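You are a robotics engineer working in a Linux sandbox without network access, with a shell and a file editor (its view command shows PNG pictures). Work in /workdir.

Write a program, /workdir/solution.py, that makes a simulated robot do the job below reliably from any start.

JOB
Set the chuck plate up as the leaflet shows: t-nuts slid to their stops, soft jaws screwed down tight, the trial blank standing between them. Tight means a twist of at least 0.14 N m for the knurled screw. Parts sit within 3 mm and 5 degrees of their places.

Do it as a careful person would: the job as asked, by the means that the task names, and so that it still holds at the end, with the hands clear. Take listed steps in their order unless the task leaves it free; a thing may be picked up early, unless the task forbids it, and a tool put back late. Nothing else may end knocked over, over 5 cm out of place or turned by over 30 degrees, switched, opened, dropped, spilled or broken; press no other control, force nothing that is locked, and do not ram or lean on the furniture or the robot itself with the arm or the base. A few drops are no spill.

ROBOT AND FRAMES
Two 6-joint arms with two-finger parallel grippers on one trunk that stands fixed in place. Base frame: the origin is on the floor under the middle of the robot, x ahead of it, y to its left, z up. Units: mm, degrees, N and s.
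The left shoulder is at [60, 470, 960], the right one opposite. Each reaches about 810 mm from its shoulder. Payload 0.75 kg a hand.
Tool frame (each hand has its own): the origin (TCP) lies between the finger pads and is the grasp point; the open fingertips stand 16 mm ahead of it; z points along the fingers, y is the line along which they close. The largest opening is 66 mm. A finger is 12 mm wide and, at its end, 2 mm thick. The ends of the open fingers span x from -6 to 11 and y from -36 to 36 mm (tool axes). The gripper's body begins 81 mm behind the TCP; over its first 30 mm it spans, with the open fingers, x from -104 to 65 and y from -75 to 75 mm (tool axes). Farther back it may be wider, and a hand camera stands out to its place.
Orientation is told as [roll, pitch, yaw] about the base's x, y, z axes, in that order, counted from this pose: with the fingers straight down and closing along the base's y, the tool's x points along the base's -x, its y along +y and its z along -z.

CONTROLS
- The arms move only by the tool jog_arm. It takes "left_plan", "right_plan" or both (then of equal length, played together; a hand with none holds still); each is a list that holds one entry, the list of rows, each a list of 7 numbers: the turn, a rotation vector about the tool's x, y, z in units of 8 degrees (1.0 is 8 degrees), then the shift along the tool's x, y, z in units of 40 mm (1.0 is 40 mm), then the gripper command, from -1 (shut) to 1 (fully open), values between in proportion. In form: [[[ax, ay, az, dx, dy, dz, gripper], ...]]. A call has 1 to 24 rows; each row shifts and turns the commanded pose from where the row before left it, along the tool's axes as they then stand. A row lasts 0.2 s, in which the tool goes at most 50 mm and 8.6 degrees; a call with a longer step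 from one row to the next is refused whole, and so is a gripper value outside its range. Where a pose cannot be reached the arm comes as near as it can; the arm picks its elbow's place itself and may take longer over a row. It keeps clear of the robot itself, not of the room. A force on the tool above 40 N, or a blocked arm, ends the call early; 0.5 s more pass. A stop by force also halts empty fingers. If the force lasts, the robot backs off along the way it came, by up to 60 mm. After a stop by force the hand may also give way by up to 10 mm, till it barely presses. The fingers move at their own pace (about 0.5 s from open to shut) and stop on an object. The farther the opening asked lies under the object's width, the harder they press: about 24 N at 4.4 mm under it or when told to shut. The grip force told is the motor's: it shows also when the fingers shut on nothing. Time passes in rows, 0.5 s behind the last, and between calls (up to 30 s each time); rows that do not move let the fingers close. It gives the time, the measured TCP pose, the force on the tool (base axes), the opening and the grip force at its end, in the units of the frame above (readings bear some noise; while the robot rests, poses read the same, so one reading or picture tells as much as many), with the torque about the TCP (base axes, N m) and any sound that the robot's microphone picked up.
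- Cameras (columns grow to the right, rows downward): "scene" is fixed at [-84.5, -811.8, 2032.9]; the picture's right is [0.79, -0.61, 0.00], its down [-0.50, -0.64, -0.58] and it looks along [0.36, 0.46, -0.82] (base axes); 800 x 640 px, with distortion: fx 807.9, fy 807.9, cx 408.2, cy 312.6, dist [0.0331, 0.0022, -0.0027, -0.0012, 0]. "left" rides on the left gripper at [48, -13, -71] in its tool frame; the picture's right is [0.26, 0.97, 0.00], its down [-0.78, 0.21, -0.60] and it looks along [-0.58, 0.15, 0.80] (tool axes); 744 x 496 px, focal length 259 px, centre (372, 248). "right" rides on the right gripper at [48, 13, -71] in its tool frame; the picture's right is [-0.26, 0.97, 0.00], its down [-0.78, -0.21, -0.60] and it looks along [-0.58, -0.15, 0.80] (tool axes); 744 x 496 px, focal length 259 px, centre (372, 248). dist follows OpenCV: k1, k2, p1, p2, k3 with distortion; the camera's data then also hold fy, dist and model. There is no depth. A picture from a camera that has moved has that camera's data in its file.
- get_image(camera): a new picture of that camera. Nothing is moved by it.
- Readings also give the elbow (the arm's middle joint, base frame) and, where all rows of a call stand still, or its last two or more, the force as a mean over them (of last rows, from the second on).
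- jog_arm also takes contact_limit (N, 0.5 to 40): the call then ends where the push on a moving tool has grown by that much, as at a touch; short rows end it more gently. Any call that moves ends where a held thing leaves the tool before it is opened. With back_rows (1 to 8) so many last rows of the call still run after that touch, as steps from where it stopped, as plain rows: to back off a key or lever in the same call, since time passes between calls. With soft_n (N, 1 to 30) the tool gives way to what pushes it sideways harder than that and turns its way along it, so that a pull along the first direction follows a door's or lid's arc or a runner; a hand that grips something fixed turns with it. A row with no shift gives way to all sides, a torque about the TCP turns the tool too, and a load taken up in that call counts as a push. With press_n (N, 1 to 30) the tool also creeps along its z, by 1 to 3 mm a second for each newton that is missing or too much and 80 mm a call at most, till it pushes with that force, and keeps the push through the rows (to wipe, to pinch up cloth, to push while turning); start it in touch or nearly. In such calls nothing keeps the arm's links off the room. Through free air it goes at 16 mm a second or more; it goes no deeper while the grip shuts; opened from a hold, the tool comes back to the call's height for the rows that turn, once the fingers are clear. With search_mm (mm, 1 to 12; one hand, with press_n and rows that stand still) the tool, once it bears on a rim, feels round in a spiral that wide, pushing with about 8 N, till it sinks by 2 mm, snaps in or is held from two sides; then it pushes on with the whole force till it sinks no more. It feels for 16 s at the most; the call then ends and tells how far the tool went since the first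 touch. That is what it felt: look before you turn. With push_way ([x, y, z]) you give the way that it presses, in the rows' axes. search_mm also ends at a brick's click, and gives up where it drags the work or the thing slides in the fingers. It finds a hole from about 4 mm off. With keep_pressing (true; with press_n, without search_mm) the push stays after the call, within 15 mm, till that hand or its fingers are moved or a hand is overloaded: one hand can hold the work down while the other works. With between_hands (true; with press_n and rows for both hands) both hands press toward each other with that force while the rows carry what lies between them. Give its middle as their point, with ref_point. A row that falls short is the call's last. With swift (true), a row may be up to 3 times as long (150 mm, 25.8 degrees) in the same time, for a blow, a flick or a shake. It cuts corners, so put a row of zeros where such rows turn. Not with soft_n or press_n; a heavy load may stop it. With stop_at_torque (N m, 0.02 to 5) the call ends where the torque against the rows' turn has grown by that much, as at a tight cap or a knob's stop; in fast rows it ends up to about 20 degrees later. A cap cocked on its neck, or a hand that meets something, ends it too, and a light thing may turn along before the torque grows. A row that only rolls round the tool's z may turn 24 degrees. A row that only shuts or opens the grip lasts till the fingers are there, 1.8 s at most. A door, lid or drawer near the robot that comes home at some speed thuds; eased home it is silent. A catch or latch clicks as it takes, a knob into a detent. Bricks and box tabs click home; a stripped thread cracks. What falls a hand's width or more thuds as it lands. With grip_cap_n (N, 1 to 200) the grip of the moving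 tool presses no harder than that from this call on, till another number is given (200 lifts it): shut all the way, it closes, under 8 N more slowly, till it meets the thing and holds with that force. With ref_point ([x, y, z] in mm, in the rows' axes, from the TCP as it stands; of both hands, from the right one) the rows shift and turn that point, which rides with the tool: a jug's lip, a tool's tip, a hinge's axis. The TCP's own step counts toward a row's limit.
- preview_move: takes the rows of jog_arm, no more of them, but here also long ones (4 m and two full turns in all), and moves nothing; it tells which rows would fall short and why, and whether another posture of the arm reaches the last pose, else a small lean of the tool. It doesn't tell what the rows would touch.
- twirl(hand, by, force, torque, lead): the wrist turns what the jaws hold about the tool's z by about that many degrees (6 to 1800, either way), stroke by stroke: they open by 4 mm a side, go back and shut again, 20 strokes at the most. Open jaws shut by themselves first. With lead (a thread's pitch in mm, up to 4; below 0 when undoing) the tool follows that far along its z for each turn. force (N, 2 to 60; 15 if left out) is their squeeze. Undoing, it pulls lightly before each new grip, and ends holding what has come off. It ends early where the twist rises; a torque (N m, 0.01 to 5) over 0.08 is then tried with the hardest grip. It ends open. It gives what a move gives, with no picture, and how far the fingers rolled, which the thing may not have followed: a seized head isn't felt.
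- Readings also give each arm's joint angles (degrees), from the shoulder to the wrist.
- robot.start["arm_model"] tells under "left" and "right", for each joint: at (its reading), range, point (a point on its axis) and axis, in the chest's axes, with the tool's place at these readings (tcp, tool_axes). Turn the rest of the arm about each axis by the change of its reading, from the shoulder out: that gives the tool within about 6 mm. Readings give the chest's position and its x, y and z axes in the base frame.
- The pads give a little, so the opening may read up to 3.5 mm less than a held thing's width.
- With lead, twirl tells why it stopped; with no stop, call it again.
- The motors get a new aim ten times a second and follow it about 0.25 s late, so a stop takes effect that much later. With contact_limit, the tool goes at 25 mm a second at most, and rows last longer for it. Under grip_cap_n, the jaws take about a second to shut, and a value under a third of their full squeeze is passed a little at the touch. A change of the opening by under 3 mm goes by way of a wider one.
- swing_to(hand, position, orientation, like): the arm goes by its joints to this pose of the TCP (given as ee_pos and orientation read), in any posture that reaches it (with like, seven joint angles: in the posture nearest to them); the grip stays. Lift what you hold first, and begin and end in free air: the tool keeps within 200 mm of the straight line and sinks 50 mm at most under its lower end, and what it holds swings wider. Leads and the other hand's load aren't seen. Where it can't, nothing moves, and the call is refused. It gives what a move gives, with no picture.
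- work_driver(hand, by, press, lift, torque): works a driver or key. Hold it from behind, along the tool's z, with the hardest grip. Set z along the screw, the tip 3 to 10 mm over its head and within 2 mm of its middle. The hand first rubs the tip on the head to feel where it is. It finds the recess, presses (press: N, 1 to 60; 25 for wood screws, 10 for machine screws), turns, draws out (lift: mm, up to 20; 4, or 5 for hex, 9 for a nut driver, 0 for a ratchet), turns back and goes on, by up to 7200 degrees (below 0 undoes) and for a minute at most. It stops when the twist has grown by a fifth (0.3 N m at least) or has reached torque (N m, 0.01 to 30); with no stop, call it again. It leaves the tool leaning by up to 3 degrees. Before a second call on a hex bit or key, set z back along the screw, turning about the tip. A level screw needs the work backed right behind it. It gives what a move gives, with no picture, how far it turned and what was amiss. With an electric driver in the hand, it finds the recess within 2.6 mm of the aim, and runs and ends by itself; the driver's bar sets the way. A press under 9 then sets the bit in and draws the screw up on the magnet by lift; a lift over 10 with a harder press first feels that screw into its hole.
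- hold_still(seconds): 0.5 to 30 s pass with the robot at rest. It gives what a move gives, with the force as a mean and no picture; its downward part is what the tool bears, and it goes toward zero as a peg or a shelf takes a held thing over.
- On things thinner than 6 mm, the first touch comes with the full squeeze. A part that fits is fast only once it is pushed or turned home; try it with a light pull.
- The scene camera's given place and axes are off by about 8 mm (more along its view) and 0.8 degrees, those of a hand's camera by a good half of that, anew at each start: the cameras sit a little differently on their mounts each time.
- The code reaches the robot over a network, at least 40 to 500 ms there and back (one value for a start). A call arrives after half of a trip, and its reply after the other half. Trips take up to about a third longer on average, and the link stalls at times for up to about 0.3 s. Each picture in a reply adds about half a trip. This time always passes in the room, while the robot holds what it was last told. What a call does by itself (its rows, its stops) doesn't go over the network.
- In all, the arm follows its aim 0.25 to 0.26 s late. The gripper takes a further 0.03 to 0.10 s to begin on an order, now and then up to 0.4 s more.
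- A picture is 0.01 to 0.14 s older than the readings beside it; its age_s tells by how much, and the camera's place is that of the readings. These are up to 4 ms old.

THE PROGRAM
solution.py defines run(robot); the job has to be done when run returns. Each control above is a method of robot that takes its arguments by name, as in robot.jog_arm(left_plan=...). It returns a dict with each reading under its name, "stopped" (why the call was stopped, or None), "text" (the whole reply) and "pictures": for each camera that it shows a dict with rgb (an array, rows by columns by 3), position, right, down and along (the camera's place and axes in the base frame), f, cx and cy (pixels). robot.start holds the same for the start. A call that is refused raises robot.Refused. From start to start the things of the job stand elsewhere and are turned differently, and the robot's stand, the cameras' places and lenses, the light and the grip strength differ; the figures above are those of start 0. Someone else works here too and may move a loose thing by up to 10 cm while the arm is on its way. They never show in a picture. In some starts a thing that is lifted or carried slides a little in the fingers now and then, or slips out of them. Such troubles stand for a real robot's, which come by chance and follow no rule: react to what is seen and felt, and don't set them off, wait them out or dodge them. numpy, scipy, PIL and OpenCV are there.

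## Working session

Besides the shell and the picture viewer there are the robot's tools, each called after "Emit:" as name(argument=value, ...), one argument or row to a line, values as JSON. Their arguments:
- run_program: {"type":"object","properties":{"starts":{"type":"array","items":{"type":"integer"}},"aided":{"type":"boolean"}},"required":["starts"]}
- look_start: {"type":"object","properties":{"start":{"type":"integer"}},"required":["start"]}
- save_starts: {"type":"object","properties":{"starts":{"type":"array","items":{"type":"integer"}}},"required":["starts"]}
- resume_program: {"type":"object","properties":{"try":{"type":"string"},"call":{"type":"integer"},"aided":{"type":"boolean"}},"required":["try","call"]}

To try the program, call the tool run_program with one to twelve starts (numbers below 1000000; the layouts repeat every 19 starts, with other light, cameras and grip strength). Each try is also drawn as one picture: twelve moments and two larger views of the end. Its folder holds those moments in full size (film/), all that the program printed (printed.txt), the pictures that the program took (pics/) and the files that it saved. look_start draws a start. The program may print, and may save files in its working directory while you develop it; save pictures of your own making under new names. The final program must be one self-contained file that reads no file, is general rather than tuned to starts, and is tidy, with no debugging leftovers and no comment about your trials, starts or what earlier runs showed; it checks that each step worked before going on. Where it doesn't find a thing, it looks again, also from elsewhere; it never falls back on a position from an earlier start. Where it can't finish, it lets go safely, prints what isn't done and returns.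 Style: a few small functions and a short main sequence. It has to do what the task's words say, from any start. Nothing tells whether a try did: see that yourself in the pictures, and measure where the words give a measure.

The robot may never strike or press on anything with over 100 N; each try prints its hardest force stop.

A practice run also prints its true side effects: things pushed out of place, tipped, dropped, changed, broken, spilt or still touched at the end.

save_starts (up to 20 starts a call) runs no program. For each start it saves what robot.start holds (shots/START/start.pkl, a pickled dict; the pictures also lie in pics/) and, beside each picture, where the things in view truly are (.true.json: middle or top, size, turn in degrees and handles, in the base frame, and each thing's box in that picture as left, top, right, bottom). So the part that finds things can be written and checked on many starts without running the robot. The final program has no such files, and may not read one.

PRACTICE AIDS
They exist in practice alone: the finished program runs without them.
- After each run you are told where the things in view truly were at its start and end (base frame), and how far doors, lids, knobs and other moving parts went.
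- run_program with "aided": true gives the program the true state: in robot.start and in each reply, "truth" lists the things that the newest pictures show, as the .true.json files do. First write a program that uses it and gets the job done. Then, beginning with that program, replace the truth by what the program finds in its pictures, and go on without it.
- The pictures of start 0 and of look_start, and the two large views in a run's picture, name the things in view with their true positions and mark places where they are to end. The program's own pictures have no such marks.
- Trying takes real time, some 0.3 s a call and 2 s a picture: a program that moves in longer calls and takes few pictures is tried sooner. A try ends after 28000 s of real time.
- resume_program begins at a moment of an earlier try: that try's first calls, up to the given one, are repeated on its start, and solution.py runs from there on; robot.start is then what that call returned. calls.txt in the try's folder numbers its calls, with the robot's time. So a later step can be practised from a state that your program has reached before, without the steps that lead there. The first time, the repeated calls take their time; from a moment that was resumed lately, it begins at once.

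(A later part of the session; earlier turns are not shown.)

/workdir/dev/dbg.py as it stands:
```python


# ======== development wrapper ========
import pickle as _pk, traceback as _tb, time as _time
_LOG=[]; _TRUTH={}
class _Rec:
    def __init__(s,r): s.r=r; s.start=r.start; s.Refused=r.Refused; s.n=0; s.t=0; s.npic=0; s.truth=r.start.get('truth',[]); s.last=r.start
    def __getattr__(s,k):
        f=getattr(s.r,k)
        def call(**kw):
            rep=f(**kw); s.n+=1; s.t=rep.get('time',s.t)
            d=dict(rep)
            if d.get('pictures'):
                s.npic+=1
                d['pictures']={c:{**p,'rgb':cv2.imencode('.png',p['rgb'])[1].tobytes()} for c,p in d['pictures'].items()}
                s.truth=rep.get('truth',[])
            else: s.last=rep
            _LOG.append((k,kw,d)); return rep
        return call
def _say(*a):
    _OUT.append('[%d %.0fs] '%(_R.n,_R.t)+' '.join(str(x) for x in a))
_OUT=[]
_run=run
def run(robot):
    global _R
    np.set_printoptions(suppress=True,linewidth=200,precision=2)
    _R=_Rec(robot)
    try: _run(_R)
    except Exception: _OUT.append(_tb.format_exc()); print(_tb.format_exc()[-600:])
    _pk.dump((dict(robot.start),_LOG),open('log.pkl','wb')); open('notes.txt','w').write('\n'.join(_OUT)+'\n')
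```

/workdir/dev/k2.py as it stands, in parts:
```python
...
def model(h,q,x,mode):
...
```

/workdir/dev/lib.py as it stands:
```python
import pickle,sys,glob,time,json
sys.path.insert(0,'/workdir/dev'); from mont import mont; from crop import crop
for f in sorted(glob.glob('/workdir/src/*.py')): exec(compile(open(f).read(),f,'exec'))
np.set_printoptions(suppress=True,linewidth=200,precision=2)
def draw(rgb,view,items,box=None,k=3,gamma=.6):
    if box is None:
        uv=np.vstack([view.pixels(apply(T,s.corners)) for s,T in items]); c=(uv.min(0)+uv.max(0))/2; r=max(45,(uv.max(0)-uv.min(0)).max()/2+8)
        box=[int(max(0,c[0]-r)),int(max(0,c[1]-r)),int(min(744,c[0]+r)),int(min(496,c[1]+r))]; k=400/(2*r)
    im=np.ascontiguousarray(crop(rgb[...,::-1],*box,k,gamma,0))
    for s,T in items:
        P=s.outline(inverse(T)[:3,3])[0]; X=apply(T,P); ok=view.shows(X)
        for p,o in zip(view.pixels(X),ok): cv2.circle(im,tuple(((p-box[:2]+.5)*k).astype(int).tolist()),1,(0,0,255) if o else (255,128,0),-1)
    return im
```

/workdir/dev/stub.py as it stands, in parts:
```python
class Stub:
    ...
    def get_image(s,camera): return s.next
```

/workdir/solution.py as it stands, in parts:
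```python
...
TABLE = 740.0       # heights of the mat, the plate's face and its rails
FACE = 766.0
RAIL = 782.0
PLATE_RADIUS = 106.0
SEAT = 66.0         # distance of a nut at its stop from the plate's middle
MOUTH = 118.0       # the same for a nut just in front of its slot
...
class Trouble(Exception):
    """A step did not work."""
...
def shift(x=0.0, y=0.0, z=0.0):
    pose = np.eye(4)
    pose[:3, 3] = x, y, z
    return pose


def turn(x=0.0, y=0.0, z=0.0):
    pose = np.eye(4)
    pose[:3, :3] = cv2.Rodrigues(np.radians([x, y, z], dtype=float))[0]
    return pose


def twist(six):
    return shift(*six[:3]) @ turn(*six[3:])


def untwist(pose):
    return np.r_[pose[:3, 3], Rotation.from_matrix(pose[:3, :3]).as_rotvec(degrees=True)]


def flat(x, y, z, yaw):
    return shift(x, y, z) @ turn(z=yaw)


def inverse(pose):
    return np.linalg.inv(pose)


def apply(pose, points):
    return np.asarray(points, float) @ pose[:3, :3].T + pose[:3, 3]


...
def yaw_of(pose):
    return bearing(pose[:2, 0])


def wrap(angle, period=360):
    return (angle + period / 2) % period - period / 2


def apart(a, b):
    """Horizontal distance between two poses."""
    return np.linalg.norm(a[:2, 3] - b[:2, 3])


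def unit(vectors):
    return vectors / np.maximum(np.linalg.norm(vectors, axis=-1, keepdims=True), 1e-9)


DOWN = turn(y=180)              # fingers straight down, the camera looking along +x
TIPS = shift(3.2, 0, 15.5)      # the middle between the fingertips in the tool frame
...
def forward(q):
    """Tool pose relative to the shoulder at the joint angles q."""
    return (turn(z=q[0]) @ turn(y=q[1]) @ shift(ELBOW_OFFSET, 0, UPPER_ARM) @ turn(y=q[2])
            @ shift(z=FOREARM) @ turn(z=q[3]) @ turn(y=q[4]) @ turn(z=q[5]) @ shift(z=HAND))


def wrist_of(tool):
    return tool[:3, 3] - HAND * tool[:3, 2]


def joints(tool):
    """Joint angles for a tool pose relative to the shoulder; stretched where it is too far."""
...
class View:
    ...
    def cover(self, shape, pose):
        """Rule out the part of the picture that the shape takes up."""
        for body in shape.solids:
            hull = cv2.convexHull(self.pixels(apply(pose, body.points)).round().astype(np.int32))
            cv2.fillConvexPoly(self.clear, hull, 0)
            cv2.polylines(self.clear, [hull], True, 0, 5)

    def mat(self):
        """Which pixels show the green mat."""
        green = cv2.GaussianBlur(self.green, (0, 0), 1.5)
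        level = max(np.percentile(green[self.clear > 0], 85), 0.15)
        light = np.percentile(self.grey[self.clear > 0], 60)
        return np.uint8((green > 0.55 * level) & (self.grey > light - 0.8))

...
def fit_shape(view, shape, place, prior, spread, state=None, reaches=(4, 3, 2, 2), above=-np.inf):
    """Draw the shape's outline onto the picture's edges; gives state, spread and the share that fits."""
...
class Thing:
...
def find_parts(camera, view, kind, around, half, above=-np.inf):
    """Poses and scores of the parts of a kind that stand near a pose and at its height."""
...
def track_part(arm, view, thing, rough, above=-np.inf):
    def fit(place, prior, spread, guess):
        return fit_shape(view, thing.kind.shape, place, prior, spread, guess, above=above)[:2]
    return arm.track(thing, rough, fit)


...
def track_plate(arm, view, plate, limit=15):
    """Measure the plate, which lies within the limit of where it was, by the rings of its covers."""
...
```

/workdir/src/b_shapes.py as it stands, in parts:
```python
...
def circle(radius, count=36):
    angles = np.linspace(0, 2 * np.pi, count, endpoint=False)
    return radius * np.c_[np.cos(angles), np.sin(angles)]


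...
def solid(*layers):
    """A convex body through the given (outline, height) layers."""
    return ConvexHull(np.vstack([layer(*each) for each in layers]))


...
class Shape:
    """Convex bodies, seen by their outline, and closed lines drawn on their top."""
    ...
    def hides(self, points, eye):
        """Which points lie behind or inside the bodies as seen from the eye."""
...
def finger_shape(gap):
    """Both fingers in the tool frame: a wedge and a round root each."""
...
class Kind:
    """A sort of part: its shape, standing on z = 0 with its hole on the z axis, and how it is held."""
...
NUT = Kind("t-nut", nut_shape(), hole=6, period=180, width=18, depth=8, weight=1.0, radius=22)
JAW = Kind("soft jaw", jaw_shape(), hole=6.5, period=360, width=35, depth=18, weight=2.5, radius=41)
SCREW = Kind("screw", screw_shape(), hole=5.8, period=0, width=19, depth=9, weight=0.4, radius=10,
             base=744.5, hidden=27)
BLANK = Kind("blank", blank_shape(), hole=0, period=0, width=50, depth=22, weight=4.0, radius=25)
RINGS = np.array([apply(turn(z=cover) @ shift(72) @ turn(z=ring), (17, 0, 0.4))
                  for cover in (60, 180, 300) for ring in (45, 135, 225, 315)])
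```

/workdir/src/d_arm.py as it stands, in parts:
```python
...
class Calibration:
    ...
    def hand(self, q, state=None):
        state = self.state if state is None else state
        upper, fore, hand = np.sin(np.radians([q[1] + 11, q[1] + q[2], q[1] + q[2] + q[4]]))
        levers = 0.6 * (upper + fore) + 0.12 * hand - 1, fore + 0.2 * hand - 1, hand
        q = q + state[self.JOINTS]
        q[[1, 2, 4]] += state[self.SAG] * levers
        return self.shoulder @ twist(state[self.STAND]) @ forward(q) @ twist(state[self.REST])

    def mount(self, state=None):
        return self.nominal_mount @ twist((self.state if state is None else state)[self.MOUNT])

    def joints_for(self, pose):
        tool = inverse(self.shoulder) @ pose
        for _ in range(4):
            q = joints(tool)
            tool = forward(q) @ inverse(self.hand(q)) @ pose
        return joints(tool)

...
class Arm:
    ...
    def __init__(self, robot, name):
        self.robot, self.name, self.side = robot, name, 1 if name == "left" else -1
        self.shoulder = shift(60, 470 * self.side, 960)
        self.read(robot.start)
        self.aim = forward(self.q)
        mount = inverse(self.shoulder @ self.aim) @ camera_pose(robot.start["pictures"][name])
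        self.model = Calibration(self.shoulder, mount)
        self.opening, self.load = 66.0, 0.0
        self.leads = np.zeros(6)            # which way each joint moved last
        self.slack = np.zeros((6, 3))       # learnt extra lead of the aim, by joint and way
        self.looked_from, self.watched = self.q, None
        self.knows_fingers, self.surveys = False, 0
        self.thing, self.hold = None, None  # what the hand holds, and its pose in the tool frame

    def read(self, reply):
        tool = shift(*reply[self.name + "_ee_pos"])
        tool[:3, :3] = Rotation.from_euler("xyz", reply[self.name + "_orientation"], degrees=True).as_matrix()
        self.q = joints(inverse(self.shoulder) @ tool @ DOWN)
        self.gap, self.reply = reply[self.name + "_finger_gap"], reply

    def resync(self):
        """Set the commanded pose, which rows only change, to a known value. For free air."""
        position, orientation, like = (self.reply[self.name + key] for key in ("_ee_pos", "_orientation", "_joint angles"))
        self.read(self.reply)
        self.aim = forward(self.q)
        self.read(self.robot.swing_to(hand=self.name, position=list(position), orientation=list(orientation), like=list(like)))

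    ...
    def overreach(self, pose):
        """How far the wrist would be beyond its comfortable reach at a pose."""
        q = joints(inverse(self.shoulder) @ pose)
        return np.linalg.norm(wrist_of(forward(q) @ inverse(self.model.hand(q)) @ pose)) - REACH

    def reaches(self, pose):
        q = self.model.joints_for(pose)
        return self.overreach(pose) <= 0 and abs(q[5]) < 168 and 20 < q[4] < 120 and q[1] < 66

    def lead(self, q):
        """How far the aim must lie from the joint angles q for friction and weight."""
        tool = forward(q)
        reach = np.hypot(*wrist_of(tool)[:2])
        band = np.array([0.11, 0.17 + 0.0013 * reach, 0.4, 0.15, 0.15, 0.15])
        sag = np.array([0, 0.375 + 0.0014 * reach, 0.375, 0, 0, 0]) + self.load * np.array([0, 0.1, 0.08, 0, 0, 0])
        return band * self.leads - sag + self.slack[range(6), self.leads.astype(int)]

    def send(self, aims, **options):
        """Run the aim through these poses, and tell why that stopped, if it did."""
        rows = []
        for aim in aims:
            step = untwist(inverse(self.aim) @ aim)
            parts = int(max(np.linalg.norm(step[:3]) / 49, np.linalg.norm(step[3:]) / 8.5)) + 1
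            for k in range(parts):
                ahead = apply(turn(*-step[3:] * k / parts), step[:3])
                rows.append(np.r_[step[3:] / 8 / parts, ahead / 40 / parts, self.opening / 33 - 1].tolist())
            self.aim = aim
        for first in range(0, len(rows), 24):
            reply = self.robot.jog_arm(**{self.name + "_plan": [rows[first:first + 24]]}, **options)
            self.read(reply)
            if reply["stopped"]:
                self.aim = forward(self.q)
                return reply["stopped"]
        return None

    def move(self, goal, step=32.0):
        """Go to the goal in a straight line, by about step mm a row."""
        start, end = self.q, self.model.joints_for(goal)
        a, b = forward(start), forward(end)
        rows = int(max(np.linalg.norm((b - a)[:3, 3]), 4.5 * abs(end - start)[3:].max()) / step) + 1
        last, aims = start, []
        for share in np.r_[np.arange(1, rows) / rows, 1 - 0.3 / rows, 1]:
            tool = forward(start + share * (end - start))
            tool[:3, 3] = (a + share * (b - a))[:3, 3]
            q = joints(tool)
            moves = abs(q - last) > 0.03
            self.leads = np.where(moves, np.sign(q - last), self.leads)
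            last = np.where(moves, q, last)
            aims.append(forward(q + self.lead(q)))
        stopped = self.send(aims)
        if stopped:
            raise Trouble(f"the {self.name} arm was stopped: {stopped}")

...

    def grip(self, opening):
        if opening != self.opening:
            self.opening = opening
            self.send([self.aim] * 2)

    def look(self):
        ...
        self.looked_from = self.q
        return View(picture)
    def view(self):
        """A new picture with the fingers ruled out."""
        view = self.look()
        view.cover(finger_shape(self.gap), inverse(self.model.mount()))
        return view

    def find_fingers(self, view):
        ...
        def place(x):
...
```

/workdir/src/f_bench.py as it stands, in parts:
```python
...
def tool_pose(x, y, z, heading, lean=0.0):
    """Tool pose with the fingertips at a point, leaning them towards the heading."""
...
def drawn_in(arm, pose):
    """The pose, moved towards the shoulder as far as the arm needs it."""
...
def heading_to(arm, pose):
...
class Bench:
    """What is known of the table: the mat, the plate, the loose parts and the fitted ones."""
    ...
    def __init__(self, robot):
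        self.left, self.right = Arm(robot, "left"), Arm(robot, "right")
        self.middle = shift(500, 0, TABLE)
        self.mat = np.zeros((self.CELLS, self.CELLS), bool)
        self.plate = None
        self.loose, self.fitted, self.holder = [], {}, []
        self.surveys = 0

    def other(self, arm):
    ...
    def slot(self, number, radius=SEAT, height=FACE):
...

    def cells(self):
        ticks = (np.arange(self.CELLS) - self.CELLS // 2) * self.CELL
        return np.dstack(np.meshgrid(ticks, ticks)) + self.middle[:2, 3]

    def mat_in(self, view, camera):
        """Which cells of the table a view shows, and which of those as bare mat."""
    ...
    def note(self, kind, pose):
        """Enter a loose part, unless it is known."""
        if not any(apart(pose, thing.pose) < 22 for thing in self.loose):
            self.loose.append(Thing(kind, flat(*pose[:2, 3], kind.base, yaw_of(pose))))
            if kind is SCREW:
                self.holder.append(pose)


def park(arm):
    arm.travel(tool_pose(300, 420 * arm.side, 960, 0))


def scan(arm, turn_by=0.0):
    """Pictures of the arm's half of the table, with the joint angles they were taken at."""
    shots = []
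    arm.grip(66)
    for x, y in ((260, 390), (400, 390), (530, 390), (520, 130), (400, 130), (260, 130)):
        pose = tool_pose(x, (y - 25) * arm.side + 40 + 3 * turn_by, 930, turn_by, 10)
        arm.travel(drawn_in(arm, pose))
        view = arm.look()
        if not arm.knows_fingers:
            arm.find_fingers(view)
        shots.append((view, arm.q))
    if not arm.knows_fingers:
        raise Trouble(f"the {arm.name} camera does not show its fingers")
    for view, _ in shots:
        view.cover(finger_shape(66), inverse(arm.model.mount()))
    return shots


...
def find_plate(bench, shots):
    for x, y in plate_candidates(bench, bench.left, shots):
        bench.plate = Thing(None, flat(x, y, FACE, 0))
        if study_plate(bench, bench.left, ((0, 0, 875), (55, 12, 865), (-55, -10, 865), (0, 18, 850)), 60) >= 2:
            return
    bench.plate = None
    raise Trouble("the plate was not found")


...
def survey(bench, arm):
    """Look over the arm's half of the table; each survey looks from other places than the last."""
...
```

```bash
cd /workdir && python3 - <<'E'
import re
p='src/d_arm.py'; s=open(p).read()
a=s.index("    def lead(self, q):"); b=s.index("    def send(self")
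s=s[:a]+'''    def lead(self, q):
        """How far the aim must lie from the joint angles q for friction and weight."""
        reach = np.hypot(*wrist_of(forward(q))[:2])
        load = self.thing.kind.weight if self.thing else 0
        band = np.array([0.16, 0.0017 * reach, 0.44, 0.11, 0.19, 0.18])
        sag = np.array([0, 0.0027 * reach - 0.18 + 0.1 * load, 0.36 + 0.08 * load, 0, 0.06, 0])
        return band * self.leads - sag + self.slack

'''+s[b:]
a=s.index("    def move(self, goal"); b=s.index("    def grip(self")
s=s[:a]+'''    def move(self, *goals, step=32.0):
        """Go through the goals in straight lines, by about step mm a row."""
        start, last, aims = self.q, self.q, []
        for goal in goals:
            end = self.model.joints_for(goal)
            a, b = forward(start), forward(end)
            rows = int(max(np.linalg.norm((b - a)[:3, 3]), 4.5 * abs(end - start)[3:].max()) / step) + 1
            easing = [1 - 0.3 / rows] if goal is goals[-1] else []
            for share in np.r_[np.arange(1, rows) / rows, easing, 1]:
                tool = forward(start + share * (end - start))
                tool[:3, 3] = (a + share * (b - a))[:3, 3]
                q = joints(tool)
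                moves = abs(q - last) > 0.03
                self.leads = np.where(moves, np.sign(q - last), self.leads)
                last = np.where(moves, q, last)
                aims.append(forward(q + self.lead(q)))
            start = end
        stopped = self.send(aims)
        if stopped:
            raise Trouble(f"the {self.name} arm was stopped: {stopped}")

    def settle(self, goal, within=0.7):
        """Go to a nearby goal in free air and correct what friction leaves."""
        for _ in range(5):
            self.move(goal, step=12)
            self.slack += 0.6 * (joints(self.aim) - self.q - self.lead(self.q)).clip(-0.5, 0.5)
            miss = (self.pose @ TIPS - goal @ TIPS)[:3, 3]
            if np.linalg.norm(miss * (1, 1, 0.6)) < within:
                return

    def lowest(self, pose):
        """Height of the lowest point of the fingertips and what they hold, at a pose."""
        points = TIPS[None, :3, 3] if self.thing is None else apply(self.hold, self.thing.kind.shape.corners)
        return apply(pose, points)[:, 2].min()

    def travel(self, goal, above=845.0):
        """Go to a pose, passing over everything lower than the given height."""
        start, stops = self.pose, []
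        if apart(start, goal) > 8 or np.linalg.norm(untwist(inverse(start) @ goal)[3:]) > 10:
            stops = [drawn_in(self, shift(z=above - self.lowest(pose)) @ pose)
                     for pose in (start, goal) if self.lowest(pose) < above - 3]
        for pose in stops + [goal]:
            self.move(pose)

'''+s[b:]
s=s.replace("self.opening, self.load = 66.0, 0.0","self.opening = 66.0")
s=s.replace("self.slack = np.zeros((6, 3))       # learnt extra lead of the aim, by joint and way","self.slack = np.zeros(6)            # learnt extra lead of the aim")
s=s.replace('''        """A new picture with the fingers ruled out."""
        view = self.look()
        view.cover(finger_shape(self.gap), inverse(self.model.mount()))
        return view
''','''        """A new picture with the fingers and what they hold ruled out; checks how that is held."""
        view, tool = self.look(), inverse(self.model.mount())
        view.cover(finger_shape(self.gap), tool)
        if self.thing:
            self.measure_hold(view)
            view.cover(self.thing.kind.shape, tool @ self.hold)
        return view

    def measure_hold(self, view):
        """Follow a held part that has slid between the pads."""
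        tool, shape = inverse(self.model.mount()), self.thing.kind.shape

        def fit(sigmas, reaches):
            return fit_shape(view, shape, lambda x: tool @ twist(x) @ self.hold, np.zeros(6),
                             np.diag(np.square(sigmas)), reaches=reaches)
        still, _, score = fit((0.3, 0.2, 0.3, 0.3, 0.5, 0.3), (3, 2, 2))
        slid, _, better = fit((4, 0.3, 4, 0.5, 6, 0.5), (16, 10, 6, 4, 2, 2))
        _say('hold',self.thing.kind.name,still,'%.2f'%score,slid,'%.2f'%better)
        self.hold = twist(slid if better > score + 0.08 else still) @ self.hold
''')
open(p,'w').write(s)

p='src/b_shapes.py'; s=open(p).read()
s=s.replace('''RINGS = np''','''PLATE = Kind("plate", Shape([solid((circle(PLATE_RADIUS), TABLE - FACE), (circle(PLATE_RADIUS), 0)),
                             solid((circle(99), 0), (circle(99), RAIL - FACE))]), 0, 120, 0, 0, 0, PLATE_RADIUS)
BLOCK = Kind("block", Shape([solid((circle(32), 0), (circle(32), 24))]), 0, 0, 0, 0, 0, 32)
RINGS = np''')
open(p,'w').write(s)

p='src/f_bench.py'; s=open(p).read()
s=s.replace("Thing(None, flat","Thing(PLATE, flat")
s=s.replace("self.loose, self.fitted, self.holder = [], {}, []\n        self.surveys = 0","self.loose, self.fitted, self.blocks = [], {}, []")
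s=s.replace("self.holder.append(pose)","self.blocks.append(Thing(BLOCK, shift(*pose[:2, 3], TABLE)))")
s=s.replace("((260, 390), (400, 390), (530, 390), (520, 130), (400, 130), (260, 130))","((240, 390), (340, 390), (440, 390), (540, 390), (540, 130), (440, 130), (340, 130), (240, 130))")
s=s.replace("930, turn_by, 10)","930, turn_by, 5)")
s=s.replace('''    def cells(self):''','''    def things(self):
        return [self.plate, *self.loose, *self.fitted.values(), *self.blocks]

    def room(self, points, apart_from=None):
        """The least distance between the points and the things on the table."""
        return min((apply(inverse(thing.pose), points) @ body.equations[:, :3].T + body.equations[:, 3]).max(1).min()
                   for thing in self.things() if thing is not apart_from for body in thing.kind.shape.solids)

    def table(self):
        """The outline of the mat."""
        return ConvexHull(self.cells()[cv2.erode(np.uint8(self.mat), np.ones((5, 5))) > 0])

    def go(self, arm, goal):
        """Take an arm to a pose, no higher than what stands near its way demands."""
        way = np.linspace(arm.pose[:2, 3], goal[:2, 3], 30)
        tops = [thing.pose[2, 3] + thing.kind.height for thing in self.things()
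                if np.linalg.norm(way - thing.pose[:2, 3], axis=1).min() < thing.kind.radius + 100]
        arm.travel(goal, max(tops + [RAIL]) + 14)

    def cells(self):''')
open(p,'w').write(s)
E
cat > src/g_handling.py <<'E'
# ---------------------------------------------------------------- handling loose parts

def hand_points(opening):
    """Points on the fingers, the camera and the gripper's body, in the tool frame."""
    camera = list(itertools.product((30, 52, 74), (-35, 0, 35), (-55, -80)))
    body = list(itertools.product(np.linspace(-104, 65, 7), np.linspace(-75, 75, 7), (-81,)))
    return np.vstack([finger_shape(opening).edges[::4, 0], camera, body])


def grips(kind):
    """Ways to hold a part: the lean, and the tool's pose in the part's frame."""
    for lean in (0,) if kind is SCREW else (0, 8, -8, 16, -16, 24, -24, 32):
        for heading in range(0, 360, 180 if kind.period else 15):
            ahead = kind.depth / 2 * np.tan(np.radians(lean)) - (2.5 if kind is SCREW else 0)
            middle = shift(-3 if kind is JAW else 0)
            yield lean, middle @ turn(z=heading) @ tool_pose(ahead, 0, kind.height - kind.depth, 0, lean)


def opening_for(kind):
    return min(kind.width + 16, 66)


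def best_grip(bench, arm, thing, suits):
    """The merit and the tool's pose in the part's frame for the best grip that suits what comes next."""
    points, best = hand_points(opening_for(thing.kind)), (-np.inf, None)
    for lean, grip in grips(thing.kind):
        pose = thing.pose @ grip
        merit = -abs(lean) / 8 - (lean < 0) - abs(wrap(yaw_of(pose @ DOWN) - heading_to(arm, pose))) / 120
        if merit > best[0] and arm.reaches(pose) and arm.reaches(shift(z=30) @ pose):
            merit += min(bench.room(apply(pose, points), thing) - 7, 0)
            if merit > best[0] and suits(grip):
                best = merit, grip
    return best


def find_again(bench, arm, thing):
    """Measure a loose part in a new picture, wherever it may have been put; gives how far it was off."""
    view, kind = arm.view(), thing.kind
    others = [each for each in bench.loose if each is not thing]
    found = [pose for pose, score in find_parts(arm.camera, view, kind, thing.pose, 135, kind.hidden)
             if score > 0.66 and apart(pose, bench.plate.pose) > PLATE_RADIUS
             and all(apart(pose, each.pose) > min(20, apart(pose, thing.pose)) for each in others)]
    if not found:
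        return None
    before, pose = thing.pose, min(found, key=lambda each: apart(each, thing.pose))
    yaw = yaw_of(before) + (wrap(yaw_of(pose) - yaw_of(before), kind.period) if kind.period else 0)
    thing.pose = flat(*pose[:2, 3], kind.base, yaw)
    track_part(arm, view, thing, thing.pose, kind.hidden)
    _say('found',kind.name,thing.pose[:3,3],'%.1f'%yaw_of(thing.pose),'off %.1f %.1f'%(apart(before, thing.pose),wrap(yaw_of(thing.pose) - yaw_of(before))))
    return apart(before, thing.pose) + abs(wrap(yaw_of(thing.pose) - yaw_of(before))) / 3


def pick(bench, arm, thing, suits):
    """Take a loose part up with a grip that suits; tells whether that worked."""
    kind, close = thing.kind, False
    park(bench.other(arm))
    arm.grip(66)
    for _ in range(6):
        grip = best_grip(bench, arm, thing, suits)[1]
        if grip is None:
            return False
        hover = shift(z=kind.depth + 10) @ thing.pose @ grip
        bench.go(arm, hover if close else drawn_in(arm, shift(z=45) @ hover))
        off = find_again(bench, arm, thing)
        if off is None and not close:
            bench.loose.remove(thing)
            return False
        if close and off is not None and off < 4:
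            break
        close = off is not None and off < 25
    else:
        return False
    arm.grip(opening_for(kind))
    arm.settle(shift(z=kind.depth + 4) @ thing.pose @ grip, 1.2)
    arm.settle(thing.pose @ grip)
    _say('at grip',untwist(inverse(thing.pose @ grip)@arm.pose))
    arm.grip(0)
    _say('gap',arm.gap)
    if abs(arm.gap - kind.width) > 4:
        release(arm, 66)
        return False
    hold = inverse(arm.pose) @ thing.pose
    if track_part(arm, arm.view(), thing, arm.pose @ shift(y=-hold[1, 3]) @ hold, kind.hidden):
        _say('gripped',untwist(inverse(arm.pose) @ thing.pose@inverse(hold)))
    arm.thing, arm.hold = thing, inverse(arm.pose) @ thing.pose
    bench.loose.remove(thing)
    arm.move(drawn_in(arm, shift(z=28) @ arm.pose), step=10)
    return True


def release(arm, opening=None):
    """Stop pressing, let go and draw the fingers up clear of the part."""
    pose = arm.pose
    arm.move(pose)
    arm.grip(opening or opening_for(arm.thing.kind))
    arm.thing = None
    arm.move(shift(z=14) @ pose, drawn_in(arm, shift(z=32) @ pose), step=10)


def free_spots(bench, radius, arms, keep_out=()):
    """Places on the mat with room for a part, the handiest for the given arms first."""
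    spots, edges = bench.cells()[::3, ::3].reshape(-1, 2), bench.table().equations
    room = -(spots @ edges[:, :2].T + edges[:, 2]).max(1)
    for thing in [*bench.things(), *keep_out]:
        room = np.minimum(room, np.linalg.norm(spots - thing.pose[:2, 3], axis=1) - thing.kind.radius)
    away = np.max([np.linalg.norm(spots - arm.shoulder[:2, 3], axis=1) for arm in arms], axis=0)
    cost = (away - 530).clip(0) + 3 * (radius + 30 - room).clip(0) + np.linalg.norm(spots - arms[0].pose[:2, 3], axis=1) / 10
    order = np.argsort(cost)
    return spots[order][room[order] > radius + 6][:60]


def choose_spot(bench, arm, suits, keep_out):
    """A pose on the mat for the held part from which the left hand can take it on."""
    kind, grip = arm.thing.kind, inverse(arm.hold)
    points = hand_points(opening_for(kind))
    for x, y in free_spots(bench, kind.radius, (arm, bench.left), keep_out):
        for yaw in sorted(range(-180, 180, 20), key=abs):
            pose = flat(x, y, TABLE, yaw_of(arm.pose @ arm.hold) + yaw)
            if (arm.reaches(pose @ grip) and arm.reaches(shift(z=30) @ pose @ grip)
                    and bench.room(apply(pose @ grip, points)) > 8
                    and best_grip(bench, bench.left, Thing(kind, pose), suits)[0] > -6):
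                return pose
    raise Trouble(f"there is no place to put the {kind.name}")


def put_down(bench, arm, suits, keep_out=()):
    """Stand the held part on a free place of the mat."""
    thing = arm.thing
    for _ in range(4):
        pose = choose_spot(bench, arm, suits, keep_out)
        above = shift(z=55) @ pose @ inverse(arm.hold)
        bench.go(arm, drawn_in(arm, above))
        seen, bare = bench.mat_in(arm.view(), arm.camera)
        near = np.linalg.norm(bench.cells() - pose[:2, 3], axis=2) < thing.kind.radius + 5
        _say('spot',pose[:3,3],'%.0f'%yaw_of(pose),(seen & near).sum(),(seen & ~bare & near).sum())
        if (seen & ~bare & near).sum() < 25:
            break
        bench.blocks.append(Thing(BLOCK, pose))
    arm.move(shift(z=8) @ pose @ inverse(arm.hold), step=16)
    arm.move(shift(z=-4) @ pose @ inverse(arm.hold), step=3)
    _say('down',(arm.pose@arm.hold)[:3,3]-pose[:3,3])
    release(arm)
    thing.pose = pose
    bench.loose.append(thing)


def relay(bench, thing, suits, keep_out=()):
    """Move a loose part to where the left hand can take it as needed."""
    for arm in bench.left, bench.right:
        if best_grip(bench, arm, thing, lambda grip: True)[0] > (-3 if arm is bench.left else -np.inf):
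            if pick(bench, arm, thing, lambda grip: True):
                put_down(bench, arm, suits, keep_out)
            return


def fetch(bench, kind, suits):
    """Get a part of a kind into the left hand."""
    arm = bench.left
    for _ in range(8):
        things = [thing for thing in bench.loose if thing.kind is kind]
        if not things:
            survey(bench, min(bench.left, bench.right, key=lambda each: each.surveys))
            continue
        merits = [best_grip(bench, arm, thing, suits)[0] for thing in things]
        if max(merits) < -8:
            relay(bench, min(things, key=lambda thing: apart(thing.pose, arm.shoulder)), suits)
        elif pick(bench, arm, things[np.argmax(merits)], suits):
            return
    raise Trouble(f"no {kind.name} could be taken up")


E
cat > src/i_fitting.py <<'E'
# ---------------------------------------------------------------- fitting the parts

def seat(bench, kind, number):
    """Where a part belongs."""
    if kind is BLANK:
        return bench.slot(0, 0, RAIL)
    return bench.slot(number, SEAT, {NUT: FACE, JAW: RAIL, SCREW: RAIL + JAW.height - 29}[kind])


def entry(bench, kind, number):
    """Where a part is lined up before it goes to its seat."""
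    if kind is NUT:
        return bench.slot(number, MOUTH, FACE + 4)
    return shift(z={JAW: 16, SCREW: 33, BLANK: 38}[kind]) @ seat(bench, kind, number)


def best_turn(bench, kind, number, grip):
    """The handiest of the turns about its own axis with which a part held so can go to its seat."""
    arm, options = bench.left, []
    for angle in range(0, 360, kind.period or 15):
        poses = [place(bench, kind, number) @ turn(z=angle) @ grip for place in (entry, seat)]
        if all(arm.reaches(pose) for pose in poses):
            cost = abs(arm.model.joints_for(poses[0])[5]) + 4 * max(arm.overreach(poses[0]) + 30, 0)
            options.append((cost, angle))
    return turn(z=min(options)[1]) if options else None


def plate_lookouts(bench, arm, pose):
    """Poses near the given one from which the camera sees the plate's rings, the best first."""
    rings, options = apply(bench.plate.pose, RINGS), []
    blockers = [(finger_shape(arm.gap), np.eye(4))] + ([(arm.thing.kind.shape, arm.hold)] if arm.thing else [])
    tops = [thing.pose[2, 3] + thing.kind.height for thing in bench.fitted.values()]
    pose = shift(z=max(max(tops + [RAIL]) + 12 - arm.lowest(pose), 0)) @ pose
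    for offset in itertools.product(range(-160, 161, 40), range(-160, 161, 40), (0, 30)):
        there = shift(*offset) @ pose
        if arm.overreach(there) > 0:
            continue
        camera = there @ arm.model.mount()
        local = apply(inverse(camera), rings)
        sharp = (abs(local[:, :2]) < local[:, 2:] * (1.35, 0.9)).all(1) & (np.linalg.norm(local, axis=1) < 230)
        sharp &= unit(camera[:3, 3] - rings)[:, 2] > 0.55
        for shape, at in ([(shape, there @ at) for shape, at in blockers]
                          + [(thing.kind.shape, thing.pose) for thing in bench.fitted.values()]):
            sharp &= ~shape.hides(apply(inverse(at), rings), (inverse(at) @ camera)[:3, 3])
        options.append((sharp.sum() - np.linalg.norm(offset) / 45, there))
    options.sort(key=lambda each: -each[0])
    return [there for _, there in options]


def measure_plate(bench, arm, pose, limit=15):
    """Measure the plate from near a pose of the tool, and the fitted parts with it."""
    tried = []
    for there in plate_lookouts(bench, arm, pose):
        if len(tried) < 5 and all(np.linalg.norm(there - each) > 45 for each in tried):
            tried.append(there)
            bench.go(arm, there)
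            view, before = arm.view(), bench.plate.pose
            for thing in bench.fitted.values():
                view.cover(thing.kind.shape, inverse(arm.camera) @ thing.pose)
            if track_plate(arm, view, bench.plate, limit * len(tried)):
                for thing in bench.fitted.values():
                    thing.pose = bench.plate.pose @ inverse(before) @ thing.pose
                _say('plate',untwist(inverse(before)@bench.plate.pose)[[0,1,5]],'tries',len(tried),'from',(there-pose)[:3,3])
                return
    raise Trouble("the plate could not be measured")


def feed(arm, start, way, length, press=(0, 0, 0)):
    """Feed the held part from a pose along a direction, circling where it catches."""
    def tool(distance, aside=0):
        return shift(*(way * distance + aside + press)) @ start @ inverse(arm.hold)

    def progress():
        return (arm.pose @ arm.hold - start)[:3, 3] @ way

    across, radius = np.linalg.svd(way[None])[2][1:], 0.5
    while radius < 6:
        target = min(progress() + 11, length + 4)
        arm.move(tool(target), step=3)
        _say('feed %.1f of %.1f (%.1f)'%(progress(),target,length),(arm.pose@arm.hold-start)[:3,3]-way*progress(),np.array(arm.reply['left_wrist_force']))
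        if progress() > length - 2.5:
            return True
        if progress() < target - 4.5:
            radius += 1.25
            depth = progress() + 4
            arm.move(*[tool(depth, aside) for aside in circle(radius, 10) @ across], tool(depth), step=4)
    return False


def line_up(bench, kind, number):
    """Bring the held part to its entry; gives its turn there."""
    arm = bench.left
    spin = best_turn(bench, kind, number, inverse(arm.hold))
    if spin is None:
        raise Trouble(f"the {kind.name} is held so that it cannot reach its place")
    measure_plate(bench, arm, entry(bench, kind, number) @ spin @ inverse(arm.hold))
    pose = entry(bench, kind, number) @ spin @ inverse(arm.hold)
    bench.go(arm, shift(z=14) @ pose)
    arm.settle(pose)
    _say('lined up',(arm.pose-pose)[:3,3])
    return spin


def slide_nut(bench, number, spin):
    arm, inward = bench.left, -bench.slot(number)[:3, 0]
    start = bench.slot(number, MOUTH - 2) @ spin
    arm.move(shift(z=-2) @ start @ inverse(arm.hold), step=2)
    return feed(arm, start, inward, MOUTH - 2 - SEAT, np.array([0, 0, -2]))


def lower(bench, kind, number, spin, depth):
    return feed(bench.left, entry(bench, kind, number) @ spin, np.array([0, 0, -1.0]), depth)


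def set_jaw(bench, number, spin):
    arm = bench.left
    if not lower(bench, JAW, number, spin, 16):
        return False
    arm.move(bench.slot(number, SEAT - 4, RAIL - 1) @ inverse(arm.hold), step=2)
    return True


def drive_screw(bench, number, spin):
    arm = bench.left
    if not lower(bench, SCREW, number, spin, 26):
        return False
    for _ in range(3):
        reply = arm.robot.twirl(hand=arm.name, by=1800, torque=0.22, lead=1.75)
        arm.read(reply)
        _say('twirl',(arm.pose@arm.hold-seat(bench,SCREW,number))[:3,3],reply['stopped'],'|',reply['text'][:400])
        _R.get_image(camera='left')
        if reply['stopped']: break
    arm.aim = forward(arm.q)
    return True


def stand_blank(bench, number, spin):
    return lower(bench, BLANK, number, spin, 38)


def fit(bench, kind, number):
    arm = bench.left
    fetch(bench, kind, lambda grip: best_turn(bench, kind, number, grip) is not None)
    spin = line_up(bench, kind, number)
    _R.get_image(camera='left')
    done = {NUT: slide_nut, JAW: set_jaw, SCREW: drive_screw, BLANK: stand_blank}[kind](bench, number, spin)
    _R.get_image(camera='left')
    _say('FIT',kind.name,number,done)
    thing = arm.thing
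    release(arm)
    if kind is SCREW: arm.resync()
    thing.pose = seat(bench, kind, number)
    bench.fitted[kind, number] = thing
    if not done: raise Trouble('no fit')


def run(robot):
    bench = Bench(robot)
    for arm in bench.left, bench.right:
        arm.resync()
    survey(bench, bench.left)
    survey(bench, bench.right)
    for t in bench.things(): _say(t.kind.name,t.pose[:3,3],'%.0f'%yaw_of(t.pose))
    for kind in NUT, JAW, SCREW:
        for number in range(3):
            fit(bench, kind, number)
    fit(bench, BLANK, 0)
    park(bench.left)
E
cat > dev/mk.sh <<'E'
#!/bin/bash
cd /workdir; cat src/*.py "$@" dev/dbg.py > solution.py; python3 -m py_compile solution.py
E
chmod +x dev/mk.sh; sed -i 's/^def park(arm):\n.*//' src/f_bench.py; python3 - <<'E'
p='/workdir/src/f_bench.py'; s=open(p).read()
s=s.replace('''    arm.travel(tool_pose(300, 420 * arm.side, 960, 0))''','''    pose = tool_pose(300, 420 * arm.side, 960, 0)
    if apart(arm.pose, pose) > 30:
        arm.travel(pose)''')
open(p,'w').write(s)
E
echo "def _say(*a): print(*a)" >> dev/lib.py; dev/mk.sh
```

```text
(no output)
```

Emit:
run_program(
  starts=[3,16],
  aided=true,
)

```text
start 3: the program ran to its end; ended at 99 s after 64 calls; force stops 0; side effects: none; picture: runs/012_start3/film.png
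truly, at the start (base frame, mm): bare chuck plate middle [447.0, 160.0, 761.0], turned -17.0 degrees; t-nut middle [341.0, 447.0, 754.0], turned -48.0 degrees; soft jaw middle [395.0, -26.0, 757.0], turned 157.0 degrees; t-nut middle [346.0, 385.0, 754.0], turned -30.0 degrees; soft jaw middle [401.0, -152.0, 757.0], turned -154.0 degrees; t-nut middle [406.0, 391.0, 754.0], turned -9.0 degrees; soft jaw middle [337.0, -276.0, 757.0], turned 145.0 degrees; trial blank middle [506.0, -34.0, 777.0], turned 77.0 degrees; knurled screw middle [491.0, 450.0, 765.0], turned -90.0 degrees; knurled screw middle [491.0, 400.0, 765.0], turned -90.0 degrees; knurled screw middle [492.0, 350.0, 765.0], turned -90.0 degrees; screw holder middle [491.0, 400.0, 751.0], turned -90.0 degrees; leaflet middle [753.0, 219.0, 873.0], turned -76.0 degrees
truly, at the end (base frame, mm): bare chuck plate middle [447.0, 160.0, 761.0], turned -17.0 degrees; t-nut middle [341.0, 447.0, 754.0], turned -48.0 degrees; soft jaw middle [395.0, -26.0, 757.0], turned 157.0 degrees; t-nut middle [346.0, 385.0, 754.0], turned -30.0 degrees; soft jaw middle [401.0, -152.0, 757.0], turned -154.0 degrees; t-nut middle [400.0, 416.0, 754.0], turned -40.0 degrees; soft jaw middle [337.0, -276.0, 757.0], turned 145.0 degrees; trial blank middle [506.0, -34.0, 777.0], turned 77.0 degrees; knurled screw middle [491.0, 450.0, 765.0], turned -90.0 degrees; knurled screw middle [491.0, 400.0, 765.0], turned -90.0 degrees; knurled screw middle [492.0, 350.0, 765.0], turned -90.0 degrees; screw holder middle [491.0, 400.0, 751.0], turned -90.0 degrees; green plug middle [521.0, 731.0, 746.0], turned -90.0 degrees; leaflet middle [753.0, 219.0, 873.0], turned -76.0 degrees; green sensor lead middle [383.0, 755.0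, 743.0]; green plug middle [521.0, 779.0, 746.0], turned -90.0 degrees
^^^^^^^^^^^^^^^^^^^^^^^^^^^^^^^^^
  File "solution.py", line 1093, in measure_plate
    bench.go(arm, there)
    ~~~~~~~~^^^^^^^^^^^^
  File "solution.py", line 757, in go
    arm.travel(goal, max(tops + [RAIL]) + 14)
    ~~~~~~~~~~^^^^^^^^^^^^^^^^^^^^^^^^^^^^^^^
  File "solution.py", line 550, in travel
    self.move(pose)
    ~~~~~~~~~^^^^^^
  File "solution.py", line 527, in move
    raise Trouble(f"the {self.name} arm was stopped: {stopped}")
<run_path>.Trouble: the left arm was stopped: stopped in row 2 (left hand): the held thing left the tool; the commanded pose is now the measured one

start 16: the program ran to its end; ended at 251 s after 138 calls; force stops 0; side effects: none; picture: runs/012_start16/film.png
truly, at the start (base frame, mm): bare chuck plate middle [441.0, 106.0, 761.0], turned -104.0 degrees; t-nut middle [403.0, 509.0, 754.0], turned 2.0 degrees; soft jaw middle [442.0, -87.0, 757.0], turned -18.0 degrees; t-nut middle [334.0, 438.0, 754.0], turned 26.0 degrees; soft jaw middle [303.0, -179.0, 757.0], turned -173.0 degrees; t-nut middle [342.0, 282.0, 754.0], turned 19.0 degrees; soft jaw middle [314.0, -276.0, 757.0], turned 157.0 degrees; trial blank middle [558.0, -138.0, 777.0], turned 104.0 degrees; knurled screw middle [426.0, 384.0, 765.0], turned -84.0 degrees; knurled screw middle [431.0, 334.0, 765.0], turned -84.0 degrees; knurled screw middle [436.0, 284.0, 765.0], turned -84.0 degrees; screw holder middle [431.0, 334.0, 751.0], turned -84.0 degrees
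truly, at the end (base frame, mm): bare chuck plate middle [441.0, 106.0, 761.0], turned -104.0 degrees; t-nut middle [506.0, 124.0, 780.0], turned 16.0 degrees; soft jaw middle [442.0, -87.0, 757.0], turned -18.0 degrees; t-nut middle [394.0, 152.0, 780.0], turned -44.0 degrees; soft jaw middle [303.0, -179.0, 757.0], turned -173.0 degrees; t-nut middle [342.0, 284.0, 754.0], turned 19.0 degrees; soft jaw middle [314.0, -276.0, 757.0], turned 157.0 degrees; trial blank middle [558.0, -138.0, 777.0], turned 104.0 degrees; knurled screw middle [426.0, 384.0, 765.0], turned -84.0 degrees; knurled screw middle [431.0, 334.0, 765.0], turned -84.0 degrees; knurled screw middle [436.0, 284.0, 765.0], turned -84.0 degrees; screw holder middle [431.0, 334.0, 751.0], turned -84.0 degrees; leaflet middle [780.0, 204.0, 873.0], turned -85.0 degrees
^^^^^^^^^^^^^^^^^^^^^^^^^^^^^^^^^
  File "solution.py", line 1093, in measure_plate
    bench.go(arm, there)
    ~~~~~~~~^^^^^^^^^^^^
  File "solution.py", line 757, in go
    arm.travel(goal, max(tops + [RAIL]) + 14)
    ~~~~~~~~~~^^^^^^^^^^^^^^^^^^^^^^^^^^^^^^^
  File "solution.py", line 550, in travel
    self.move(pose)
    ~~~~~~~~~^^^^^^
  File "solution.py", line 527, in move
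    raise Trouble(f"the {self.name} arm was stopped: {stopped}")
<run_path>.Trouble: the left arm was stopped: stopped in row 1 (left hand): the held thing left the tool; the commanded pose is now the measured one
```

```bash
cd /workdir && cut -c1-200 runs/012_start16/notes.txt | grep -v '^ ' ; echo; grep -v '^ ' runs/012_start3/notes.txt | tail -12 | cut -c1-200; tail -5 runs/012_start3/calls.txt | cut -c1-200
```

```text
[50 94s] plate [428.94 104.42 766.  ] 16
[50 94s] screw [416.06 381.95 744.5 ] -0
[50 94s] screw [420.41 332.5  744.5 ] -0
[50 94s] t-nut [331.36 281.26 740.  ] 18
[50 94s] t-nut [392.48 506.5  740.  ] 2
[50 94s] screw [425.44 282.4  744.5 ] -0
[50 94s] t-nut [323.6  436.95 740.  ] 26
[50 94s] screw [826.28 292.99 744.5 ] -0
[50 94s] screw [789.15 191.67 744.5 ] 0
[50 94s] soft jaw [437.03 -89.09 740.  ] -18
[50 94s] soft jaw [ 300.63 -275.94  740.  ] 157
[50 94s] soft jaw [ 287.2  -182.54  740.  ] -173
[50 94s] blank [ 550.15 -135.89  740.  ] -0
[50 94s] block [416.06 381.95 740.  ] 0
[50 94s] block [420.41 332.5  740.  ] 0
[50 94s] block [425.44 282.4  740.  ] 0
[50 94s] block [826.28 292.99 740.  ] 0
[50 94s] block [789.15 191.67 740.  ] 0
[53 109s] found t-nut [392.68 507.12 740.  ] 2.1 off 0.7 -0.1
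[55 112s] found t-nut [392.7  506.89 740.  ] 2.3 off 0.2 0.2
[59 118s] at grip [-0.27  0.05  0.06 -0.04 -0.12  0.06]
[60 120s] gap 17.6
[61 120s] gripped [-0.47  0.12 -0.28 -0.09 -0.16  0.  ]
[66 129s] hold t-nut [-0.02  0.01  0.02 -0.15 -0.06  0.03] 0.89 [-0.07  0.    0.13 -0.34 -0.05  0.04] 0.90
[66 129s] plate [ 1.01 -1.73  0.1 ] tries 1 from [-40. -40.  24.]
[74 142s] lined up [-0.65  0.76  0.45]
[77 146s] feed 3.5 of 9.6 (50.0) [-0.15  0.54  1.43] [ 6.8 -4.3 -1.1]
[79 152s] feed 4.1 of 15.0 (50.0) [-0.3   1.05  1.67] [ 8.1 -3.5 -3.1]
[81 158s] feed 13.5 of 16.7 (50.0) [ 0.21 -0.74  1.82] [ 1.6 -0.9 -3.4]
[82 160s] feed 20.0 of 24.5 (50.0) [ 0.1  -0.36  2.01] [ 5.4 -3.1 -0.6]
[83 162s] feed 27.0 of 31.0 (50.0) [-0.05  0.17  1.98] [ 5.1 -4.3 -0.3]
[84 164s] feed 37.3 of 38.0 (50.0) [-0.05  0.18  2.12] [ 0.8 -1.  -2.2]
[85 166s] feed 42.7 of 48.3 (50.0) [ 0.05 -0.19  2.05] [ 4.5 -2.7  0.3]
[87 172s] feed 48.4 of 54.0 (50.0) [ 0.06 -0.2   1.65] [ 5.  -2.6  0. ]
[88 172s] FIT t-nut 0 True
[94 183s] found t-nut [324.09 436.59 740.  ] 25.8 off 0.6 0.2
[96 185s] found t-nut [324.03 436.62 740.  ] 26.0 off 0.1 0.2
[105 199s] at grip [ 0.89  1.14  0.02  0.02 -0.08  0.26]
[106 200s] gap 17.6
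[107 200s] gripped [ 0.59  0.36 -0.13 -0.06 -0.04 -0.01]
[111 208s] hold t-nut [-0.01 -0.03 -0.02 -0.03  0.03  0.02] 0.89 [ 0.   -0.06 -0.08 -0.07  0.05  0.04] 0.90
[111 208s] plate [-0.99  1.64  0.  ] tries 1 from [ 40. -80.  36.]
[114 214s] lined up [-0.3   0.27 -0.16]
[117 218s] feed 12.5 of 12.1 (50.0) [ 0.14  0.14 -0.84] [-2.4  1.3 -0.4]
[118 220s] feed 23.9 of 23.5 (50.0) [ 0.24  0.25 -0.78] [-1.8  2.6  0.2]
[119 222s] feed 35.3 of 34.9 (50.0) [ 0.2   0.21 -0.83] [-2.6  1.5  0.4]
[120 224s] feed 46.9 of 46.3 (50.0) [ 0.11  0.11 -0.94] [-2.   2.   0.2]
[121 226s] feed 51.4 of 54.0 (50.0) [ 0.04  0.04 -0.82] [-4.9  5.3  2.3]
[122 226s] FIT t-nut 1 True
[128 236s] found t-nut [331.38 280.31 740.  ] 18.4 off 0.9 0.1
[130 239s] found t-nut [331.11 280.16 740.  ] 18.5 off 0.3 0.1
[134 246s] at grip [ 0.66 -0.05  0.25  0.11  0.06 -0.02]
[135 247s] gap 17.6
[136 247s] gripped [-0.05  0.35  0.02 -0.08 -0.02  0.05]
Traceback (most recent call last):
<run_path>.Trouble: the left arm was stopped: stopped in row 1 (left hand): the held thing left the tool; the commanded pose is now the measured one


[50 74s] block [489.45 445.83 740.  ] 0
[50 74s] block [489.54 346.13 740.  ] 0
[50 74s] block [489.3  396.14 740.  ] 0
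[50 74s] block [787.89 297.77 740.  ] 0
[53 88s] found t-nut [403.88 387.92 740.  ] 170.6 off 0.6 -0.1
[55 90s] found t-nut [403.89 387.93 740.  ] 170.7 off 0.0 0.1
[59 94s] at grip [ 0.13 -0.1   0.24  0.06  0.31  0.11]
[60 96s] gap 17.8
[61 96s] gripped [-0.44 -0.23 -0.08 -0.   -0.07  0.12]
Traceback (most recent call last):
<run_path>.Trouble: the left arm was stopped: stopped in row 2 (left hand): the held thing left the tool; the commanded pose is now the measured one

60 95.5 s jog_arm
61 95.5 s get_image
62 97.1 s jog_arm
63 98.5 s jog_arm
64 99.3 s jog_arm
```

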